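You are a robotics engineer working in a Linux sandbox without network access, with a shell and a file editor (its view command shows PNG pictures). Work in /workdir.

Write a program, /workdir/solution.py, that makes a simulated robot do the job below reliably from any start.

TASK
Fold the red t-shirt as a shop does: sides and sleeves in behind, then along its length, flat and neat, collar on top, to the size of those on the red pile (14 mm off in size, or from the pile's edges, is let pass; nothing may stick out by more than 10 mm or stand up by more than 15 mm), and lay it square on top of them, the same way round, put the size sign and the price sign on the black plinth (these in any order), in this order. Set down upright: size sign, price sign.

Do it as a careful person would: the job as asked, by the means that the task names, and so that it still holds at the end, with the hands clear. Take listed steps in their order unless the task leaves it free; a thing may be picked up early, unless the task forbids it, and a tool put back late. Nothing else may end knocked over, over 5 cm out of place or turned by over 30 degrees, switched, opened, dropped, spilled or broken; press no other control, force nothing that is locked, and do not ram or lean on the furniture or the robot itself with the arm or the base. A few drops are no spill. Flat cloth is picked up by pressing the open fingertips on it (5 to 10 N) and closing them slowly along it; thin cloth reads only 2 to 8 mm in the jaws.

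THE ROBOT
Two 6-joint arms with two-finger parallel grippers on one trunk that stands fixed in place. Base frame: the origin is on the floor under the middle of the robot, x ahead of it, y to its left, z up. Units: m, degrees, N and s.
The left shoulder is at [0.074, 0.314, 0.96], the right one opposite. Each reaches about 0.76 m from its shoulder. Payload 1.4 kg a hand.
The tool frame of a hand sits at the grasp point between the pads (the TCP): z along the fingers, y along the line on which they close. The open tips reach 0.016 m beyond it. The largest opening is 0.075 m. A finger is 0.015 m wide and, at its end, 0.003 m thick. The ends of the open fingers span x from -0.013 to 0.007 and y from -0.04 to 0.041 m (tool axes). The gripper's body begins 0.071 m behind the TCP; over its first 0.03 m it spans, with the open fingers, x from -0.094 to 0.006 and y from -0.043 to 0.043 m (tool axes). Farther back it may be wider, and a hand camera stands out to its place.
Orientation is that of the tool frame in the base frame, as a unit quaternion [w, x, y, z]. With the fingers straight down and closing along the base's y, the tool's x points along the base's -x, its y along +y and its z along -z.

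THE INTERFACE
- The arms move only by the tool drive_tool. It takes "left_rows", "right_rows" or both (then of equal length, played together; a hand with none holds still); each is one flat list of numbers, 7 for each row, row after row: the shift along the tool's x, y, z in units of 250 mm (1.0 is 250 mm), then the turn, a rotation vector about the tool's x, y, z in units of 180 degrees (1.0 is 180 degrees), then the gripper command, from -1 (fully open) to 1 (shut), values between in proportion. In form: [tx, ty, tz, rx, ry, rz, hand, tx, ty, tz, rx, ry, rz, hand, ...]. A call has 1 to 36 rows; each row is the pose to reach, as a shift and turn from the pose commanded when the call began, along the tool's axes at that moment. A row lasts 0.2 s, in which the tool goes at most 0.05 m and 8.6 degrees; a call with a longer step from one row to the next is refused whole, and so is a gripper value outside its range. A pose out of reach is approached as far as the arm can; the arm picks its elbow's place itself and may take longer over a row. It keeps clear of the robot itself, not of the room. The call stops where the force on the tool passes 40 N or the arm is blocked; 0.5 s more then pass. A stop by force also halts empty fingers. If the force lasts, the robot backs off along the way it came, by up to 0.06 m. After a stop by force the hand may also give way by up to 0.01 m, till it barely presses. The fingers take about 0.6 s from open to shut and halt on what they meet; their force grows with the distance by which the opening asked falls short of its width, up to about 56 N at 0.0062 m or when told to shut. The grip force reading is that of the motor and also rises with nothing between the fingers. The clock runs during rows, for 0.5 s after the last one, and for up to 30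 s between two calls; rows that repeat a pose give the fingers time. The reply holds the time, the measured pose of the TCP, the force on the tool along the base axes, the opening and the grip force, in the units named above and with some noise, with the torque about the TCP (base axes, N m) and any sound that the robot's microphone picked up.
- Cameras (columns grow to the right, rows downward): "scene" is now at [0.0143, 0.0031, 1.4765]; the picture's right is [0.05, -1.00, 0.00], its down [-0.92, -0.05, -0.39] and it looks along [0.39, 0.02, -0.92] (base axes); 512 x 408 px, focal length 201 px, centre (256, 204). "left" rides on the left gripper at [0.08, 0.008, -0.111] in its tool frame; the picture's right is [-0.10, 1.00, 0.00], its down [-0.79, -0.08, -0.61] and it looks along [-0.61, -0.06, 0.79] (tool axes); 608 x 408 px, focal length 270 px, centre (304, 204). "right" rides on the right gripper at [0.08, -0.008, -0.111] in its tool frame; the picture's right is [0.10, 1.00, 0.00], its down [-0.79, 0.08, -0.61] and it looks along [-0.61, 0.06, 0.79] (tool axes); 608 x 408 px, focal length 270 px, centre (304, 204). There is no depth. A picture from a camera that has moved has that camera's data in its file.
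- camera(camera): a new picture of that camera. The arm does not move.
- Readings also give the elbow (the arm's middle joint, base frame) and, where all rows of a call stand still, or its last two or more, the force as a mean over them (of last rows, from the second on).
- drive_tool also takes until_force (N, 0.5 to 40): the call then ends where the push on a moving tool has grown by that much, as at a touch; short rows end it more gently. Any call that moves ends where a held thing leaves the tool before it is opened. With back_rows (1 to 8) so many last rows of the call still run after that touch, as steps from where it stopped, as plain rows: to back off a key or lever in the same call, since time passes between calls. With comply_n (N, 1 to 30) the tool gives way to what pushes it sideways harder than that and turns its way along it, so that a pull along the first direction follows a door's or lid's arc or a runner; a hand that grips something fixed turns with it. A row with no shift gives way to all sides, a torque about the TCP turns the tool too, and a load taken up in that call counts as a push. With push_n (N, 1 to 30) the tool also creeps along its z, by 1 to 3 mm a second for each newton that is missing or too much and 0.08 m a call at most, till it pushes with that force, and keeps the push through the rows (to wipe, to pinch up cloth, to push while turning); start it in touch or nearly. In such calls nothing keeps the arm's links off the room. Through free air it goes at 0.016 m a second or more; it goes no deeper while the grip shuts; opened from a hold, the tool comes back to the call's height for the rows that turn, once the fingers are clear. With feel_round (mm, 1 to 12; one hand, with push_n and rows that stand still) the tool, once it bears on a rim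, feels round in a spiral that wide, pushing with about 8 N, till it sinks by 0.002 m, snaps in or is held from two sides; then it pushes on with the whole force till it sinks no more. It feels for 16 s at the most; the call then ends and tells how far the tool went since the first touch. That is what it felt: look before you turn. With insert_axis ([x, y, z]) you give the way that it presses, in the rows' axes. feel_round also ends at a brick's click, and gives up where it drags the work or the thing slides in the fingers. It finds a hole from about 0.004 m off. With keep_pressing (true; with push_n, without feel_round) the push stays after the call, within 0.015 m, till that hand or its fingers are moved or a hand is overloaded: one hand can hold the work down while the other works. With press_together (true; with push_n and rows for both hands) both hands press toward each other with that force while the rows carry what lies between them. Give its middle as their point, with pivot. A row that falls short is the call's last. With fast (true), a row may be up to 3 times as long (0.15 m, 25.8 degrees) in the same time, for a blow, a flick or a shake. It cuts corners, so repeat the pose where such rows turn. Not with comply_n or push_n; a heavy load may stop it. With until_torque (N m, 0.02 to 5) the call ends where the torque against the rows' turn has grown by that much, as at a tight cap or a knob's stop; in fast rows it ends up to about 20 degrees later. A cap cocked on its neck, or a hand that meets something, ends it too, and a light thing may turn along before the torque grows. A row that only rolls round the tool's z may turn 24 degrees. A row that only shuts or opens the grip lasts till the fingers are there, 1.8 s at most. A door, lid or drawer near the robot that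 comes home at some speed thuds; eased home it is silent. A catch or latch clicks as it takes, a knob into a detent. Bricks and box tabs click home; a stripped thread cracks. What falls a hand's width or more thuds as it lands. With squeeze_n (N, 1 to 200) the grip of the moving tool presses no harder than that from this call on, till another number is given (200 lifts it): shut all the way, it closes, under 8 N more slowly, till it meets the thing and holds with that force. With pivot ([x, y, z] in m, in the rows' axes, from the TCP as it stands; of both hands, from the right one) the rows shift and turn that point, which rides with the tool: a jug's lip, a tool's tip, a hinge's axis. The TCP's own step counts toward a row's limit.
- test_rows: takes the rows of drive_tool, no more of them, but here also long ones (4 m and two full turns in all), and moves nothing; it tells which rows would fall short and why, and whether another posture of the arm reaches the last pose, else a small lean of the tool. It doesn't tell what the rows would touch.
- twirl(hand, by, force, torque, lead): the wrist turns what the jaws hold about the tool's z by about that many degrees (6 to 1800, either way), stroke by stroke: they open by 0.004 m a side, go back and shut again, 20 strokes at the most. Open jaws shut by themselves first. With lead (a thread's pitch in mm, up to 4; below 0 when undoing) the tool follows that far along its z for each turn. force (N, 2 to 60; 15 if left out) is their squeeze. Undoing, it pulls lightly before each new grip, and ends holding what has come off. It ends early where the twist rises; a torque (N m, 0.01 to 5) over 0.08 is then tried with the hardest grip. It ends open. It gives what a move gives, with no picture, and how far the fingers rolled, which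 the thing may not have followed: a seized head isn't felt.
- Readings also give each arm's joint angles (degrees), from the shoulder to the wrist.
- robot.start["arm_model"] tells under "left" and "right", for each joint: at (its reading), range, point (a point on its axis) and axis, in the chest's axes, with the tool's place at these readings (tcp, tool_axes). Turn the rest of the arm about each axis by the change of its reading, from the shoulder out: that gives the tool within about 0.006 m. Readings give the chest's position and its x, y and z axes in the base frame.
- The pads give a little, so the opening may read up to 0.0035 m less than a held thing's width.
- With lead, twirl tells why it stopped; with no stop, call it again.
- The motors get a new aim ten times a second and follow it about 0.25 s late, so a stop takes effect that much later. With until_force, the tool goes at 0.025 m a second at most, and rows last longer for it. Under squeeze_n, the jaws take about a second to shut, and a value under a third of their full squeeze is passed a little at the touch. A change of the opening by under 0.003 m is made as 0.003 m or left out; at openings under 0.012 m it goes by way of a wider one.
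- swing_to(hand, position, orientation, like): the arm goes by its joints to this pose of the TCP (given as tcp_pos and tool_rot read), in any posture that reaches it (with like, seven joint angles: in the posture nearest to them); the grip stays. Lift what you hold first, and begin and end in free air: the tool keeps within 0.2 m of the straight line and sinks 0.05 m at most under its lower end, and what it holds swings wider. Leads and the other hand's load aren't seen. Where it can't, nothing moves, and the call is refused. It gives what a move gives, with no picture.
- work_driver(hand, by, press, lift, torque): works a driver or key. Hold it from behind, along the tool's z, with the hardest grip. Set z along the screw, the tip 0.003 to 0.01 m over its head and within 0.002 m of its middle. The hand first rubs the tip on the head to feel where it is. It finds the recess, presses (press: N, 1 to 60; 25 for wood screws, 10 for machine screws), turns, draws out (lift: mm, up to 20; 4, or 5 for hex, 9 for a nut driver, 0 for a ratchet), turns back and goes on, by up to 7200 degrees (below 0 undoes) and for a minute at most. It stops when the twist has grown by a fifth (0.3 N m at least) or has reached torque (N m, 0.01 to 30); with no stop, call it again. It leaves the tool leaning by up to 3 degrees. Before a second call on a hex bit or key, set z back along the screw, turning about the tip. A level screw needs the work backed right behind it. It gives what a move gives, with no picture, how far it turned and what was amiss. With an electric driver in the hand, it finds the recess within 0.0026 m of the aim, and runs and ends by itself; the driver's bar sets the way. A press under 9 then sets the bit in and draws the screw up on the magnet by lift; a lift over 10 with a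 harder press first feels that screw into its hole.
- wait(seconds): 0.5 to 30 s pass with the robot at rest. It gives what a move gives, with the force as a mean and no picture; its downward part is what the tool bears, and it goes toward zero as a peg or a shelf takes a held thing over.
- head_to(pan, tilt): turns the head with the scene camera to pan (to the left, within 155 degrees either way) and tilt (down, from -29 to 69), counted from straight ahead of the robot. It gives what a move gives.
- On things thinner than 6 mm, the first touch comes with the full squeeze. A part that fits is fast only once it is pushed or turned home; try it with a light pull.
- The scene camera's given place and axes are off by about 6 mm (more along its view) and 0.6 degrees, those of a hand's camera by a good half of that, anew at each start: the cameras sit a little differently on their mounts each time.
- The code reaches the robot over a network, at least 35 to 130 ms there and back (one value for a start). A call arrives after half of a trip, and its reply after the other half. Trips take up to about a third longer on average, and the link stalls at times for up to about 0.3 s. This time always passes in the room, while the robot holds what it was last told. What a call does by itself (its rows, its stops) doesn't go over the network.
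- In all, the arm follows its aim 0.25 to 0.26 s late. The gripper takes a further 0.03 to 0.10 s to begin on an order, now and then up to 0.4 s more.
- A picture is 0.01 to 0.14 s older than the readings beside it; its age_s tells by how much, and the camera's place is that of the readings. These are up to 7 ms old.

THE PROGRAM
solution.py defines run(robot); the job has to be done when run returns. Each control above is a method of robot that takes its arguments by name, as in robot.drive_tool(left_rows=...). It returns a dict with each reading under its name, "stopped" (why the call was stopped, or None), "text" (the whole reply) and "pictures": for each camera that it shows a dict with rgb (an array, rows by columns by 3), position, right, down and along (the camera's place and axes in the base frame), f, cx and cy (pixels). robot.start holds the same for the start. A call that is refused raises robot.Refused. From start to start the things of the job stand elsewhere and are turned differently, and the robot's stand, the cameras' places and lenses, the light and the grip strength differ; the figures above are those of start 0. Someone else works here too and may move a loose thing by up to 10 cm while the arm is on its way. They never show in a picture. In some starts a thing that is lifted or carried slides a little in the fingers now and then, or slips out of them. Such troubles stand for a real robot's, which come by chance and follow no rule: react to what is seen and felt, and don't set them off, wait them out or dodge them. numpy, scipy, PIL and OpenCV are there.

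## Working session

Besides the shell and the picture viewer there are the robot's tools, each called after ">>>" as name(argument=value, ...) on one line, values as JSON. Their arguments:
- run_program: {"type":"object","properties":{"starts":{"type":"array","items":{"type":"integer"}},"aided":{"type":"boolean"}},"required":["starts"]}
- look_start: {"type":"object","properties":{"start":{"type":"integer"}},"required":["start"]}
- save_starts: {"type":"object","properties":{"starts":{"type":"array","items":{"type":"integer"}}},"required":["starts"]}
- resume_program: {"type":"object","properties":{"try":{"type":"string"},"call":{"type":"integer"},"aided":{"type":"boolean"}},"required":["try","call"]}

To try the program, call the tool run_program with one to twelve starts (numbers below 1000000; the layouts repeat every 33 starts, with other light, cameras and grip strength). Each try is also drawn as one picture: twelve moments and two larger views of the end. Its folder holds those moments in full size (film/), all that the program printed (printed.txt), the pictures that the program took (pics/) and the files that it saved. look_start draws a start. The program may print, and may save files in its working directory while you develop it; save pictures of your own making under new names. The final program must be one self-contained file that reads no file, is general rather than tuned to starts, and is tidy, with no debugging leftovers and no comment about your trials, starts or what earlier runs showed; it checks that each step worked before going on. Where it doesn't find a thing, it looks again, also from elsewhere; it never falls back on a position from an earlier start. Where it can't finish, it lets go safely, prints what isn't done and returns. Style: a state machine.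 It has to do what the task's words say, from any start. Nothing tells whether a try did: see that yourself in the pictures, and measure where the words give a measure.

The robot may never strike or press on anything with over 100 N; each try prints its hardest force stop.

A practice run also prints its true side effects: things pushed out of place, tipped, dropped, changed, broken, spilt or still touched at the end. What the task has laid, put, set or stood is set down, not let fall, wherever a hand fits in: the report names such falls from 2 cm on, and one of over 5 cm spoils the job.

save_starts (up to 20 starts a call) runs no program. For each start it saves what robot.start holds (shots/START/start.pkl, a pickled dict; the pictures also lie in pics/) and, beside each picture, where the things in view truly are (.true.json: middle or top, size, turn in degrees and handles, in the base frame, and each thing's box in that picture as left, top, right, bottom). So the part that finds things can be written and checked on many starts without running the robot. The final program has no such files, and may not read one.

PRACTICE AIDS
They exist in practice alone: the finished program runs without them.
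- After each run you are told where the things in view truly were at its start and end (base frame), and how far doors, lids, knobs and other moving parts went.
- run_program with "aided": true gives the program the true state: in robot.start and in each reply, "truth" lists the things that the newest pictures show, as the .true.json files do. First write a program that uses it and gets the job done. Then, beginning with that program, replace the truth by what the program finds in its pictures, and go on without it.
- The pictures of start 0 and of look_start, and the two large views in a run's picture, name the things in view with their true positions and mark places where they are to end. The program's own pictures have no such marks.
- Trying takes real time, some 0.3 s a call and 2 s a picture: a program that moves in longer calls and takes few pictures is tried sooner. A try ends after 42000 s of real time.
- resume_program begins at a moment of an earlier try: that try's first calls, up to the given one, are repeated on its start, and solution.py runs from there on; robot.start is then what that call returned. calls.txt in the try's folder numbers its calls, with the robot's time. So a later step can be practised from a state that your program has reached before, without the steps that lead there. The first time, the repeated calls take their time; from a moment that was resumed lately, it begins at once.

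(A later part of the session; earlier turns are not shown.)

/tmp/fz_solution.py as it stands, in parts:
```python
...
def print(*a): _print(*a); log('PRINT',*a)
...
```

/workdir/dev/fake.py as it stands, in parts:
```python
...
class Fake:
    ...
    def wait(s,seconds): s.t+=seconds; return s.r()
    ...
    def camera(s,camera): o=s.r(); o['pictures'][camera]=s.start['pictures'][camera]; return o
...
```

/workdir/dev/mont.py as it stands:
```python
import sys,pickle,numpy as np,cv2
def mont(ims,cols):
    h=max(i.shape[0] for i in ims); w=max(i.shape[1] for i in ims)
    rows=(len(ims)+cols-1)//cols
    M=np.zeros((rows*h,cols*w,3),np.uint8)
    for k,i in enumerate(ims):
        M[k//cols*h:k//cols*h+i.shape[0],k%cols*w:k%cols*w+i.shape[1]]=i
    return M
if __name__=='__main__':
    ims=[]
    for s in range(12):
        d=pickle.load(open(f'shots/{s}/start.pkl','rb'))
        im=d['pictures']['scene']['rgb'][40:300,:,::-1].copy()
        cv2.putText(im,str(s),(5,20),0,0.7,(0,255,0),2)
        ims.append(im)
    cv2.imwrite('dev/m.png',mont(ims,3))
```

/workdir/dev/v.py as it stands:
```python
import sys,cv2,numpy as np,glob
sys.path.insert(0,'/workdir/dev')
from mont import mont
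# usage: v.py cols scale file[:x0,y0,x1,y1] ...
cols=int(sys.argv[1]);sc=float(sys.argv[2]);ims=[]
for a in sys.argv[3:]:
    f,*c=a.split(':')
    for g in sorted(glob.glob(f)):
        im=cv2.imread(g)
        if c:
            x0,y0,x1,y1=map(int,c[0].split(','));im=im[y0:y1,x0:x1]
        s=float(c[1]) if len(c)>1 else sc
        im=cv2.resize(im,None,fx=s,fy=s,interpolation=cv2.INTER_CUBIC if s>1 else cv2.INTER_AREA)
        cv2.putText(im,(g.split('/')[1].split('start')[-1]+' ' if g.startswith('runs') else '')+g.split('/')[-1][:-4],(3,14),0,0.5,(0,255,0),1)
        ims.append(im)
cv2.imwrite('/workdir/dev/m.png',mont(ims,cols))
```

View /workdir/dev/m1.png

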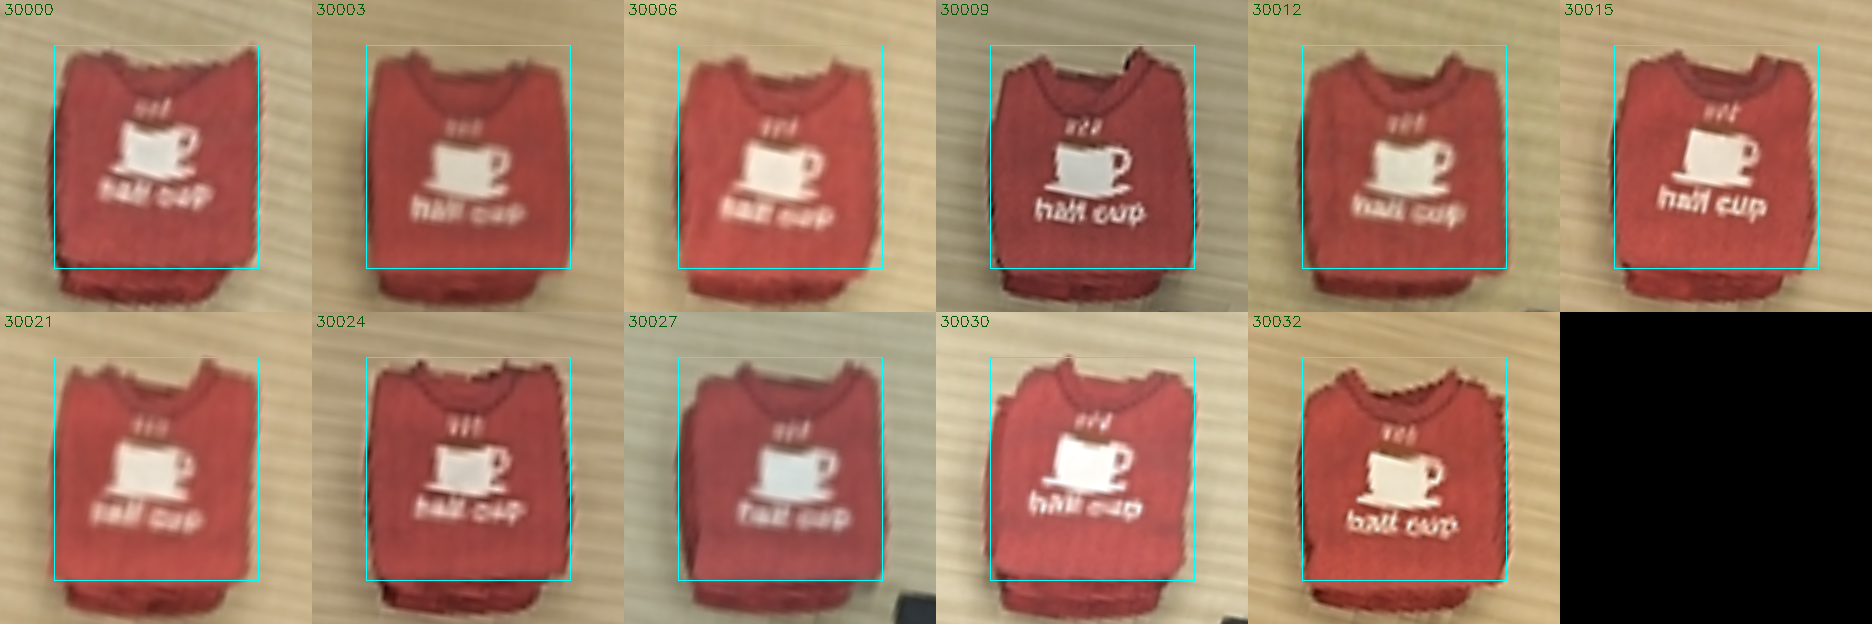

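View /workdir/dev/m2.png

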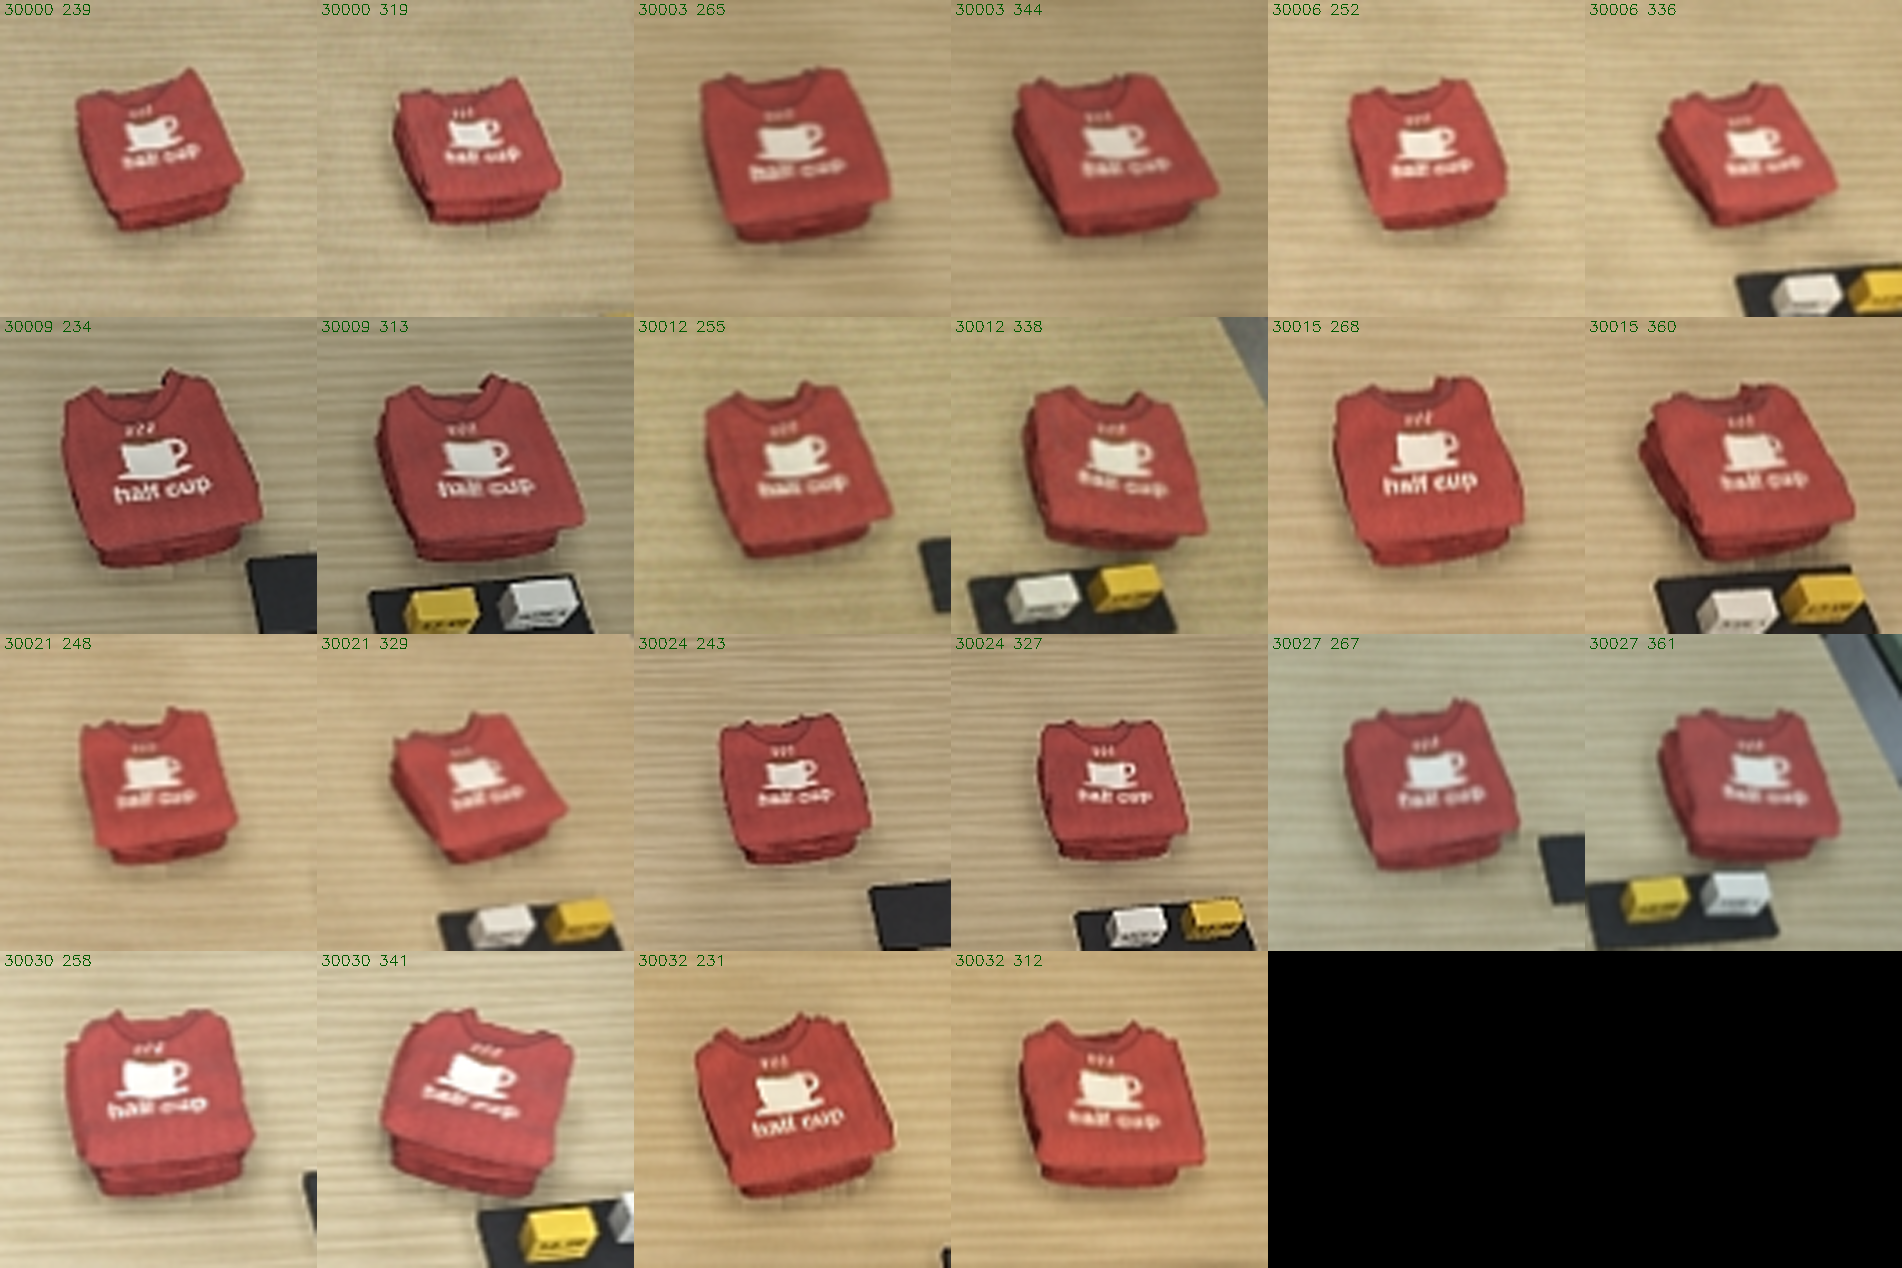

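```bash
cd /workdir && ls runs/097_start30018 runs/097_start30018/pics | head -90 | tr '\n' ' '; echo; sed -n 140,180p runs/097_start30018/calls.txt | cut -c1-330; cat src/d_arms.py
```

```text
runs/097_start30018: calls.txt film film.png pics printed.txt solution.py  runs/097_start30018/pics: 000_left.json 000_left.png 000_right.json 000_right.png 000_scene.json 000_scene.png 006_scene.json 006_scene.png 007_scene.json 007_scene.png 010_left.json 010_left.png 012_left.json 012_left.png 014_left.json 014_left.png 017_left.json 017_left.png 019_left.json 019_left.png 022_left.json 022_left.png 024_left.json 024_left.png 026_left.json 026_left.png 032_right.json 032_right.png 034_right.json 034_right.png 036_right.json 036_right.png 039_right.json 039_right.png 041_right.json 041_right.png 043_right.json 043_right.png 046_right.json 046_right.png 048_right.json 048_right.png 051_scene.json 051_scene.png 052_scene.json 052_scene.png 053_scene.json 053_scene.png 054_scene.json 054_scene.png 055_scene.json 055_scene.png 056_scene.json 056_scene.png 059_left.json 059_left.png 061_left.json 061_left.png 074_scene.json 074_scene.png 075_scene.json 075_scene.png 076_scene.json 076_scene.png 090_scene.json 090_scene.png 091_scene.json 091_scene.png 106_scene.json 106_scene.png 107_scene.json 107_scene.png 122_scene.json 122_scene.png 123_scene.json 123_scene.png 136_scene.json 136_scene.png 137_scene.json 137_scene.png 151_scene.json 
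140 256.8 s drive_tool
141 261.2 s drive_tool
142 262.0 s drive_tool
143 263.2 s drive_tool
144 264.5 s drive_tool
145 268.4 s drive_tool
146 269.7 s drive_tool
147 270.9 s drive_tool
148 276.8 s drive_tool
149 281.4 s drive_tool
150 281.5 s camera
151 281.7 s camera
152 289.7 s drive_tool
153 297.4 s drive_tool
154 298.6 s drive_tool
155 299.6 s drive_tool
156 300.4 s drive_tool
157 302.2 s drive_tool
158 303.5 s drive_tool
159 306.9 s drive_tool
160 309.9 s drive_tool
161 311.2 s drive_tool
162 312.6 s drive_tool
163 314.0 s drive_tool
164 315.0 s drive_tool
165 321.2 s drive_tool
166 326.9 s drive_tool
167 327.0 s camera
168 328.3 s head_to
169 328.4 s camera
170 329.8 s head_to
171 331.1 s head_to
172 331.2 s camera
173 332.6 s head_to
174 334.0 s drive_tool
175 334.8 s drive_tool
176 336.2 s drive_tool
177 336.9 s drive_tool
178 337.7 s drive_tool
179 338.5 s drive_tool
180 338.6 s camera

# ---------------------------------------------------------------- arms

ROW_SECONDS, ROW_SHIFT, ROW_TURN, MAX_ROWS = 0.2, 0.045, 7.5, 36
PARK = vec(65, 15, 85, 78, 0, 0)


class Arms:
    """Moves the fingertips in the calibrated frame."""

    def __init__(self, robot):
        self.robot = robot
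        self.calibration = Calibration()
        self.reading = robot.wait(seconds=0.5)
        self.aim = {hand: self.read_pose(hand) for hand in HANDS}
        self.opening = {hand: self.width(hand) for hand in HANDS}

    def read_pose(self, hand):
        w, x, y, z = self.reading[hand + "_tool_rot"]
        return np.array(self.reading[hand + "_tcp_pos"], float), Rotation.from_quat([x, y, z, w]).as_matrix()

    def width(self, hand):
        return self.reading[hand + "_gripper_width"]

    def tip(self, hand, pose=None):
        """Where the fingertips are, and the tool's attitude."""
        pos, rot = self.calibration.to_true(hand, *(pose or self.read_pose(hand)))
        return pos + rot @ TIP, rot

    def target(self, hand):
        """Where the fingertips were last sent."""
        return self.tip(hand, self.aim[hand])

    def shot(self, camera):
        view = View(self.robot.camera(camera=camera)["pictures"][camera])
        return camera, view, None if camera == "scene" else self.read_pose(camera)

    def look(self, camera):
        return self.calibration.view(*self.shot(camera))

    def turn_head(self, pan, tilt):
        self.reading = self.robot.head_to(pan=pan, tilt=tilt)

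    def play(self, rows, **options):
        """Plays each hand's rows of (position, attitude, opening), given as the readings count them."""
        for first in range(0, len(next(iter(rows.values()))), MAX_ROWS):
            arguments = {}
            for hand, own in rows.items():
                part, (start, axes) = own[first:first + MAX_ROWS], self.aim[hand]
                arguments[hand + "_rows"] = np.concatenate(
                    [np.r_[(pos - start) @ axes / 0.25, log_turn(axes.T @ rot) / np.pi,
                           np.clip(1 - 2 * opening / FULL_OPEN, -1, 1)] for pos, rot, opening in part]).tolist()
                self.aim[hand], self.opening[hand] = part[-1][:2], part[-1][2]
            self.reading = self.robot.drive_tool(**arguments, **options)
            if self.reading["stopped"] or not all(self.arrived(hand) for hand in rows):
                self.aim.update({hand: self.read_pose(hand) for hand in rows})
                return False
        return True

    def arrived(self, hand):
        """Whether the hand is near its aim, after some time to catch up."""
        for _ in range(3):
            (pos, rot), (aim, axes) = self.read_pose(hand), self.aim[hand]
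            if np.linalg.norm(pos - aim) < 0.045 and np.linalg.norm(log_turn(rot.T @ axes)) < 0.25:
                return True
            self.reading = self.robot.wait(seconds=0.5)
        return False

    def follow(self, paths, opening=None, speed=0.15, **options):
        """Takes each hand's fingertips straight through poses of (tip, attitude); the opening changes on the way."""
        stations = {hand: [self.aim[hand]] + [self.calibration.to_read(hand, tip - rot @ TIP, rot) for tip, rot in path]
                    for hand, path in paths.items()}
        legs = {hand: [(pos, rot, to - pos, log_turn(rot.T @ to_rot)) for (pos, rot), (to, to_rot) in zip(own, own[1:])]
                for hand, own in stations.items()}
        counts = np.ceil(np.max([[max(np.linalg.norm(shift) / min(speed * ROW_SECONDS, ROW_SHIFT),
                                      np.degrees(np.linalg.norm(twist)) / ROW_TURN, 1) for _, _, shift, twist in own]
                                 for own in legs.values()], axis=0))
        rows = {}
        for hand, own in legs.items():
            poses = [(pos + shift * f, rot @ exp_turn(twist * f))
                     for (pos, rot, shift, twist), count in zip(own, counts) for f in np.arange(1, count + 1) / count]
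            first = self.opening[hand]
            openings = np.linspace(first, first if opening is None else opening, len(poses) + 1)[1:]
            rows[hand] = [(*pose, width) for pose, width in zip(poses, openings)]
        return self.play(rows, **options)

    def move(self, hand, tip, rot=None, **options):
        return self.follow({hand: [(tip, self.target(hand)[1] if rot is None else rot)]}, **options)

    def shift(self, steps, **options):
        """Moves each hand by its step, leaning it where the arm is too short."""
        paths = {}
        for hand, step in steps.items():
            tip, rot = self.target(hand)
            tips = [tip + step * f for f in np.linspace(0, 1, int(np.linalg.norm(step) / 0.03) + 2)[1:]]
            paths[hand] = [(t, lean_to_reach(hand, t, rot)) for t in tips]
        longest = max(map(len, paths.values()))
        return self.follow({hand: path + path[-1:] * (longest - len(path)) for hand, path in paths.items()}, **options)

    def trim(self, hand, tip, within=0.0015, **options):
        """Takes out what the soft joints fall short of `tip`."""
        for _ in range(3):
            miss = tip - self.tip(hand)[0]
            if np.linalg.norm(miss) < within:
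                break
            self.move(hand, self.target(hand)[0] + np.clip(miss, -0.006, 0.006), **options)

    def catch_up(self, hands):
        """Brings fingertips that trail on the table to their aim: goes beyond it by as much, and back."""
        paths = {}
        for hand in hands:
            aim, rot = self.target(hand)
            beyond = aim + np.clip(aim - self.tip(hand)[0], -0.025, 0.025) * (1, 1, 0)
            paths[hand] = [(beyond, lean_to_reach(hand, beyond, rot, slack=0.008))] * 3 + [(aim, rot)]
        return self.follow(paths, speed=0.07)

    def bear_down(self, hands, force):
        """Presses on the table till both the force reading and the give of the soft arm come up to this force."""
        for _ in range(3):
            steps = {}
            for hand in hands:
                tip, aim = self.tip(hand)[0], self.target(hand)[0]
                stiffness = np.interp(np.linalg.norm((tip - arm_base(hand))[:2]), (0.35, 0.6), (2300, 900))
                borne = min(stiffness * (tip[2] - aim[2]), self.reading[hand + "_force"][2])
                steps[hand] = np.clip((borne - force) / stiffness, -0.005, 0.005)
            if max(map(abs, steps.values())) < 0.001:
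                break
            self.follow({hand: [(self.target(hand)[0] + step * UP, self.target(hand)[1])]
                         for hand, step in steps.items()})

    def grip(self, hands, opening, rows=1, **options):
        return self.play({hand: [(*self.aim[hand], opening)] * rows for hand in hands}, **options)

    def height(self, hand):
        return self.tip(hand)[0][2] - TABLE

    def rise(self, hands, height, **options):
        """Lifts the fingertips to `height` over the table."""
        return self.shift({hand: UP * max(height - self.height(hand), 0) for hand in hands}, **options)

    def swing(self, hand, joints, opening=None):
        """Goes to a posture by the joints, keeping above the things on the table."""
        start = Posture(hand, *self.aim[hand]).joints
        ends = [self.aim[hand][0][2], forward(hand, joints)[0][2]]
        for count in range(2, 200):
            fractions = np.linspace(0, 1, count)
            poses = []
            for f in (fractions + 0.5 - 0.5 * np.cos(np.pi * fractions)) / 2:
                posture = start + (joints - start) * f
                while forward(hand, posture)[0][2] < min(min(ends) + 0.1 * np.sin(np.pi * f), TABLE + 0.16) - 0.002:
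                    posture[1] -= 0.25
                poses.append(forward(hand, posture))
            if all(np.linalg.norm(a[0] - b[0]) < ROW_SHIFT and np.degrees(np.linalg.norm(log_turn(a[1].T @ b[1])))
                   < ROW_TURN for a, b in zip(poses, poses[1:])):
                break
        opening = self.opening[hand] if opening is None else opening
        if not self.play({hand: [(*pose, opening) for pose in poses[1:]]}):
            raise Failed(f"the {hand} arm was stopped on its way")

    def travel(self, hand, tip, rot, opening=None):
        posture = Posture(hand, *self.calibration.to_read(hand, tip - rot @ TIP, rot))
        if not posture.reachable(0.005, JOINT_RANGES):
            raise Failed(f"the {hand} hand can't reach {np.round(tip, 2)}")
        self.swing(hand, posture.joints, opening)

    def park(self, hand):
        """Takes the hand aside. There it hangs free, so it shows whether the robot has the same aim as the program."""
        for _ in range(3):
            self.swing(hand, PARK * (SIGN[hand], 1, 1, 1, 1, 1))
            if np.linalg.norm(self.read_pose(hand)[0] - self.aim[hand][0]) < 0.008:
                break
            self.aim[hand] = self.read_pose(hand)
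```

```bash
cd /workdir && cat > solution.py <<'EOF'
def run(robot):
    print(robot.start["text"])
    print("stopped", robot.start.get("stopped"))
    for c in ("scene", "left", "right"):
        robot.camera(camera=c)
    print(robot.wait(seconds=0.5)["text"])
EOF
```

```text
(no output)
```

>>> resume_program(try="097_start30018", call=159, aided=true)

```text
start 30018: the program ran to its end; ended at 308 s after 4 calls; force stops 0; side effects: kids tee is still touched; picture: runs/098_start30018/film.png
truly, at the start (base frame, m): red t-shirt middle [0.547, -0.03, 0.742], its own corners (two of the hem, then the upper outer ends) [[0.382, -0.186, 0.742], [0.349, 0.081, 0.745], [0.608, 0.189, 0.743], [0.659, -0.226, 0.743]], the middle of its top edge [0.706, -0.01, 0.742], 100% lying open; size sign middle [0.392, 0.349, 0.761], turned -58.0 degrees; black plinth top [0.365, -0.39, 0.755], turned -90.0 degrees; price sign middle [0.339, 0.271, 0.761], turned 123.0 degrees
truly, at the end (base frame, m): red t-shirt middle [0.457, -0.004, 0.758], its own corners (two of the hem, then the upper outer ends) [[0.593, -0.004, 0.749], [0.594, -0.045, 0.753], [0.406, 0.045, 0.783], [0.42, -0.037, 0.751]], the middle of its top edge [0.451, -0.018, 0.799], 36% lying open; size sign middle [0.392, 0.349, 0.761], turned -58.0 degrees; folded red t-shirt middle [0.543, -0.437, 0.75], turned -121.0 degrees; folded red t-shirt middle [0.546, -0.441, 0.77], turned -119.0 degrees
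t: 306.9
left_tcp_pos: [0.4564, 0.0605, 0.8339]
left_tool_rot: [0.207, 0.7, 0.657, -0.189]
left_force: [-1.3, 0.7, 0.5]
left_moment: [0.0, 0.01, 0.01]
left_gripper_width: 0.001
left_finger_force: 0.0
left_joint angles: [25.5, 38.0, 0.0, 88.9, 37.3, 61.2, -64.1]
left_elbow: [0.2249, 0.2211, 1.168]
right_tcp_pos: [0.4394, -0.0585, 0.8292]
right_tool_rot: [0.206, -0.598, 0.752, 0.187]
right_force: [-0.4, 0.0, 0.0]
right_moment: [0.01, -0.02, 0.01]
right_gripper_width: 0.0041
right_finger_force: 18.0
right_joint angles: [27.0, 34.4, 0.0, 96.6, 28.5, 64.6, -45.3]
right_elbow: [0.2109, -0.223, 1.1782]
left joints allow a turn about the tool's z of: [50.0, -190.0]
right joints allow a turn about the tool's z of: [170.0, -70.0]
chest position: [0.0, 0.0, 0.9601]
chest axes: [[1.0, 0.0, 0.0], [0.0, 1.0, 0.0], [0.0, 0.0, 1.0]]
head pan, tilt: [-5.1, 58.1]
stopped in row 12 (left hand): the held thing left the tool; the commanded pose is now the measured one
stopped stopped in row 12 (left hand): the held thing left the tool; the commanded pose is now the measured one
t: 308.1
left_tcp_pos: [0.4564, 0.0605, 0.8338]
left_tool_rot: [0.207, 0.7, 0.657, -0.189]
left_force: [-0.4, -0.3, 0.5]
left_mean force: [-0.66, 0.19, 0.55]
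left_moment: [0.0, 0.02, 0.0]
left_gripper_width: 0.001
left_finger_force: 0.0
left_joint angles: [25.5, 38.0, 0.0, 88.9, 37.3, 61.2, -64.1]
left_elbow: [0.2249, 0.2211, 1.168]
right_tcp_pos: [0.4394, -0.0585, 0.8292]
right_tool_rot: [0.206, -0.598, 0.752, 0.187]
right_force: [-0.5, -0.4, 0.8]
right_mean force: [-0.91, -0.3, 0.4]
right_moment: [-0.04, 0.0, 0.01]
right_gripper_width: 0.0041
right_finger_force: 18.2
right_joint angles: [27.0, 34.4, 0.0, 96.6, 28.5, 64.6, -45.3]
right_elbow: [0.2109, -0.223, 1.1782]
chest position: [0.0, 0.0, 0.9601]
chest axes: [[1.0, 0.0, 0.0], [0.0, 1.0, 0.0], [0.0, 0.0, 1.0]]
head pan, tilt: [-5.1, 58.1]
```

```bash
cd /workdir && ls runs/098_start30018/pics | tail -14 | tr '\n' ' '; P=runs/098_start30018/pics; python3 dev/v.py 2 1.3 $(ls $P/*left.png | tail -1) $(ls $P/*right.png | tail -1) $(ls $P/*scene.png | tail -1):170,140,330,260:3.5 runs/097_start30018/pics/151_scene.png:170,140,330,270:3.2 runs/097_start30018/pics/167_scene.png:170,140,330,270:3.2
```

```text
194_scene.json 194_scene.png 195_left.json 195_left.png 196_right.json 196_right.png 
```

View /workdir/dev/m.png

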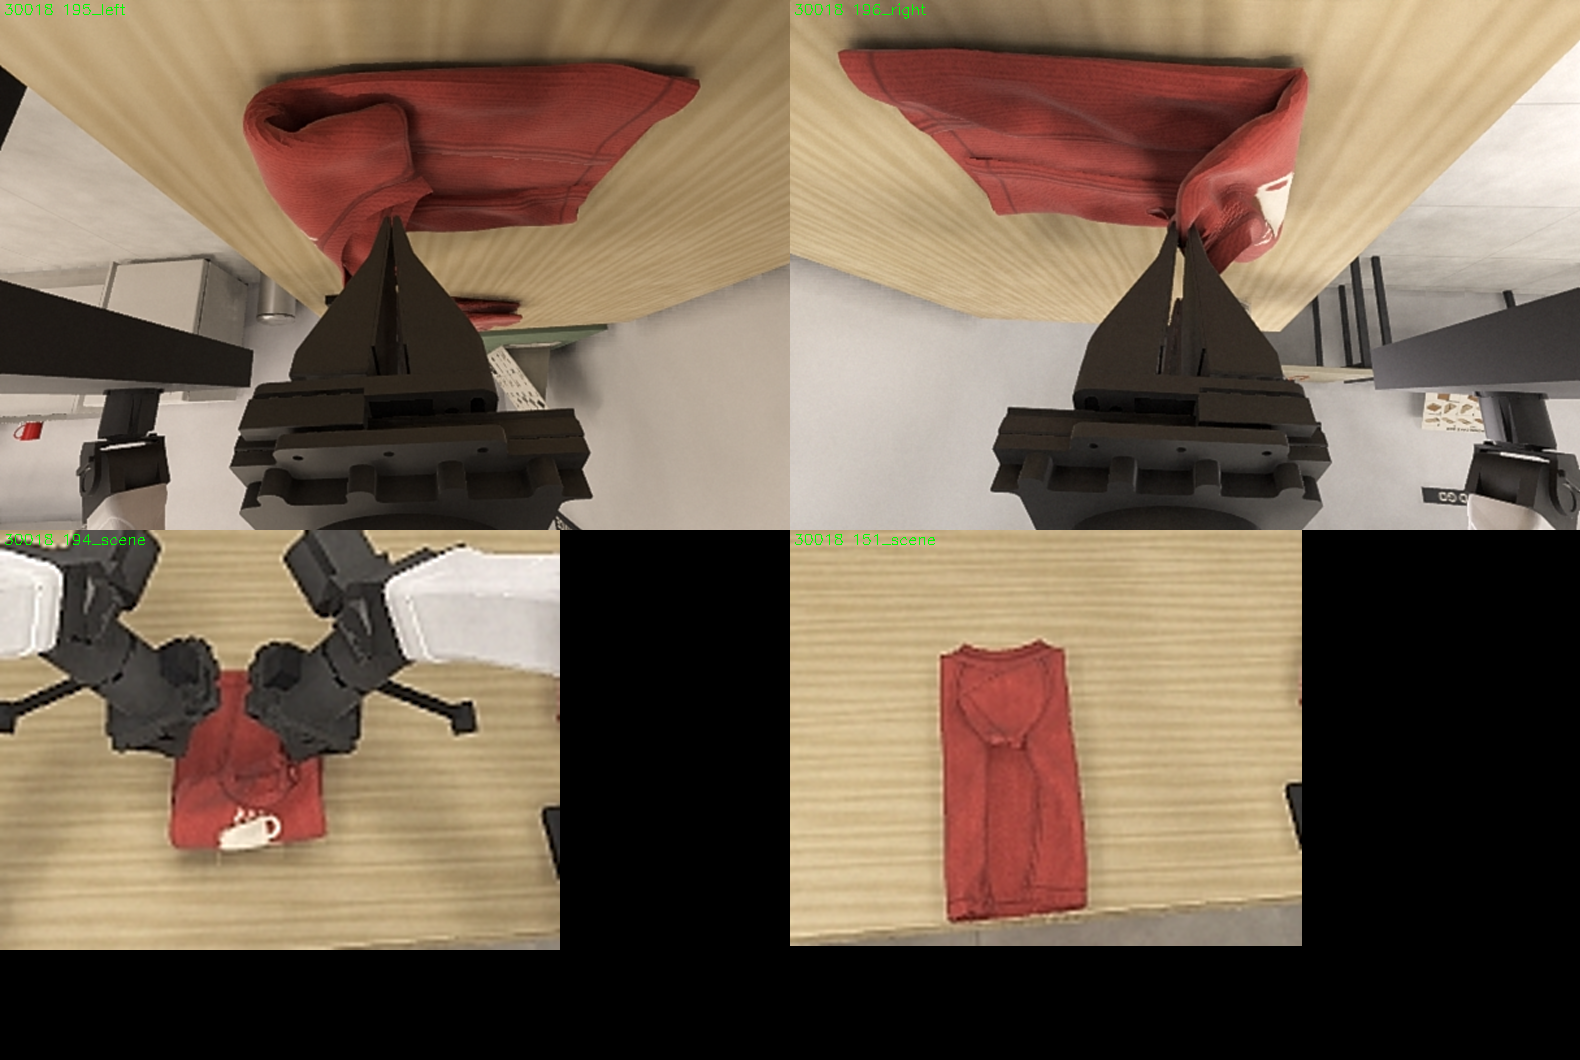

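>>> resume_program(try="097_start30018", call=157, aided=true)

```text
start 30018: the program ran to its end; ended at 303 s after 4 calls; force stops 0; side effects: kids tee is still touched; picture: runs/099_start30018/film.png
truly, at the start (base frame, m): red t-shirt middle [0.547, -0.03, 0.742], its own corners (two of the hem, then the upper outer ends) [[0.382, -0.186, 0.742], [0.349, 0.081, 0.745], [0.608, 0.189, 0.743], [0.659, -0.226, 0.743]], the middle of its top edge [0.706, -0.01, 0.742], 100% lying open; size sign middle [0.392, 0.349, 0.761], turned -58.0 degrees; black plinth top [0.365, -0.39, 0.755], turned -90.0 degrees; price sign middle [0.339, 0.271, 0.761], turned 123.0 degrees
truly, at the end (base frame, m): red t-shirt middle [0.461, 0.001, 0.747], its own corners (two of the hem, then the upper outer ends) [[0.628, 0.001, 0.749], [0.631, -0.039, 0.753], [0.381, 0.054, 0.747], [0.373, -0.04, 0.753]], the middle of its top edge [0.308, 0.014, 0.742], 51% lying open; size sign middle [0.392, 0.349, 0.761], turned -58.0 degrees; black plinth top [0.365, -0.39, 0.755], turned -90.0 degrees; price sign middle [0.429, 0.479, 0.761], turned -179.0 degrees; folded red t-shirt middle [0.543, -0.437, 0.75], turned -121.0 degrees; folded red t-shirt middle [0.546, -0.441, 0.77], turned -119.0 degrees
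t: 302.2
left_tcp_pos: [0.3517, 0.0653, 0.7621]
left_tool_rot: [0.196, 0.86, 0.417, -0.22]
left_force: [-3.7, 3.3, 8.9]
left_moment: [-0.03, 0.03, 0.0]
left_gripper_width: 0.002
left_finger_force: 6.6
left_joint angles: [30.1, 34.2, 0.0, 115.5, 25.2, 56.1, -96.6]
left_elbow: [0.2059, 0.2151, 1.178]
right_tcp_pos: [0.3323, -0.0498, 0.7583]
right_tool_rot: [-0.196, 0.788, -0.542, -0.216]
right_force: [-2.8, -2.2, 7.7]
right_moment: [0.04, -0.1, 0.0]
right_gripper_width: 0.0044
right_finger_force: 19.1
right_joint angles: [34.8, 31.8, 0.0, 121.5, 12.9, 58.8, -72.4]
right_elbow: [0.1909, -0.209, 1.1842]
left joints allow a turn about the tool's z of: [20.0, -220.0]
right joints allow a turn about the tool's z of: [200.0, -40.0]
chest position: [-0.0002, 0.0, 0.9601]
chest axes: [[1.0, 0.0, 0.0002], [0.0, 1.0, 0.0], [-0.0002, 0.0, 1.0]]
head pan, tilt: [-5.1, 58.1]
stopped None
t: 303.4
left_tcp_pos: [0.3517, 0.0653, 0.7621]
left_tool_rot: [0.196, 0.86, 0.417, -0.22]
left_force: [-2.8, 2.3, 9.0]
left_mean force: [-3.08, 2.84, 9.0]
left_moment: [-0.03, 0.04, 0.0]
left_gripper_width: 0.002
left_finger_force: 6.7
left_joint angles: [30.1, 34.2, 0.0, 115.5, 25.2, 56.1, -96.6]
left_elbow: [0.2059, 0.2151, 1.178]
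right_tcp_pos: [0.3323, -0.0498, 0.7583]
right_tool_rot: [-0.196, 0.788, -0.542, -0.216]
right_force: [-2.8, -2.6, 8.5]
right_mean force: [-3.3, -2.49, 8.1]
right_moment: [-0.02, -0.08, 0.0]
right_gripper_width: 0.0044
right_finger_force: 19.3
right_joint angles: [34.8, 31.8, 0.0, 121.5, 12.9, 58.8, -72.4]
right_elbow: [0.1909, -0.209, 1.1842]
chest position: [-0.0002, 0.0, 0.9601]
chest axes: [[1.0, 0.0, 0.0002], [0.0, 1.0, 0.0], [-0.0002, 0.0, 1.0]]
head pan, tilt: [-5.1, 58.1]
```

```bash
cd /workdir && cat dev/e26.py | head -120; cat dev/b.sh; grep -l "left the tool" runs/*/log.txt runs/*/printed.txt 2>/dev/null | head -30
```

```text
def setup(job):
    def laid(j):
        if not getattr(j,'judged',0): j.judged=1; measure(j.arms,j.pile,'laid',z=0.045,side=False); truths('end')
    def fin(j):
        if j.judged==1: j.judged=2; measure(j.arms,j.pile,'final',z=0.045); truths('end')
    BEFORE['return_pile']=laid; BEFORE['place_signs']=fin
    BEFORE['stack']=lambda j: measure(j.arms,j.shirt,'pk',hand='left',side=False)
#!/bin/sh
cd /workdir; cat src/[a-x]_*.py dev/dbg.py "$@" > solution.py; python3 -m py_compile solution.py && echo built
runs/008_start29/log.txt
runs/058_start2125/log.txt
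runs/058_start2206/log.txt
runs/070_start2314/log.txt
runs/098_start30018/printed.txt
```

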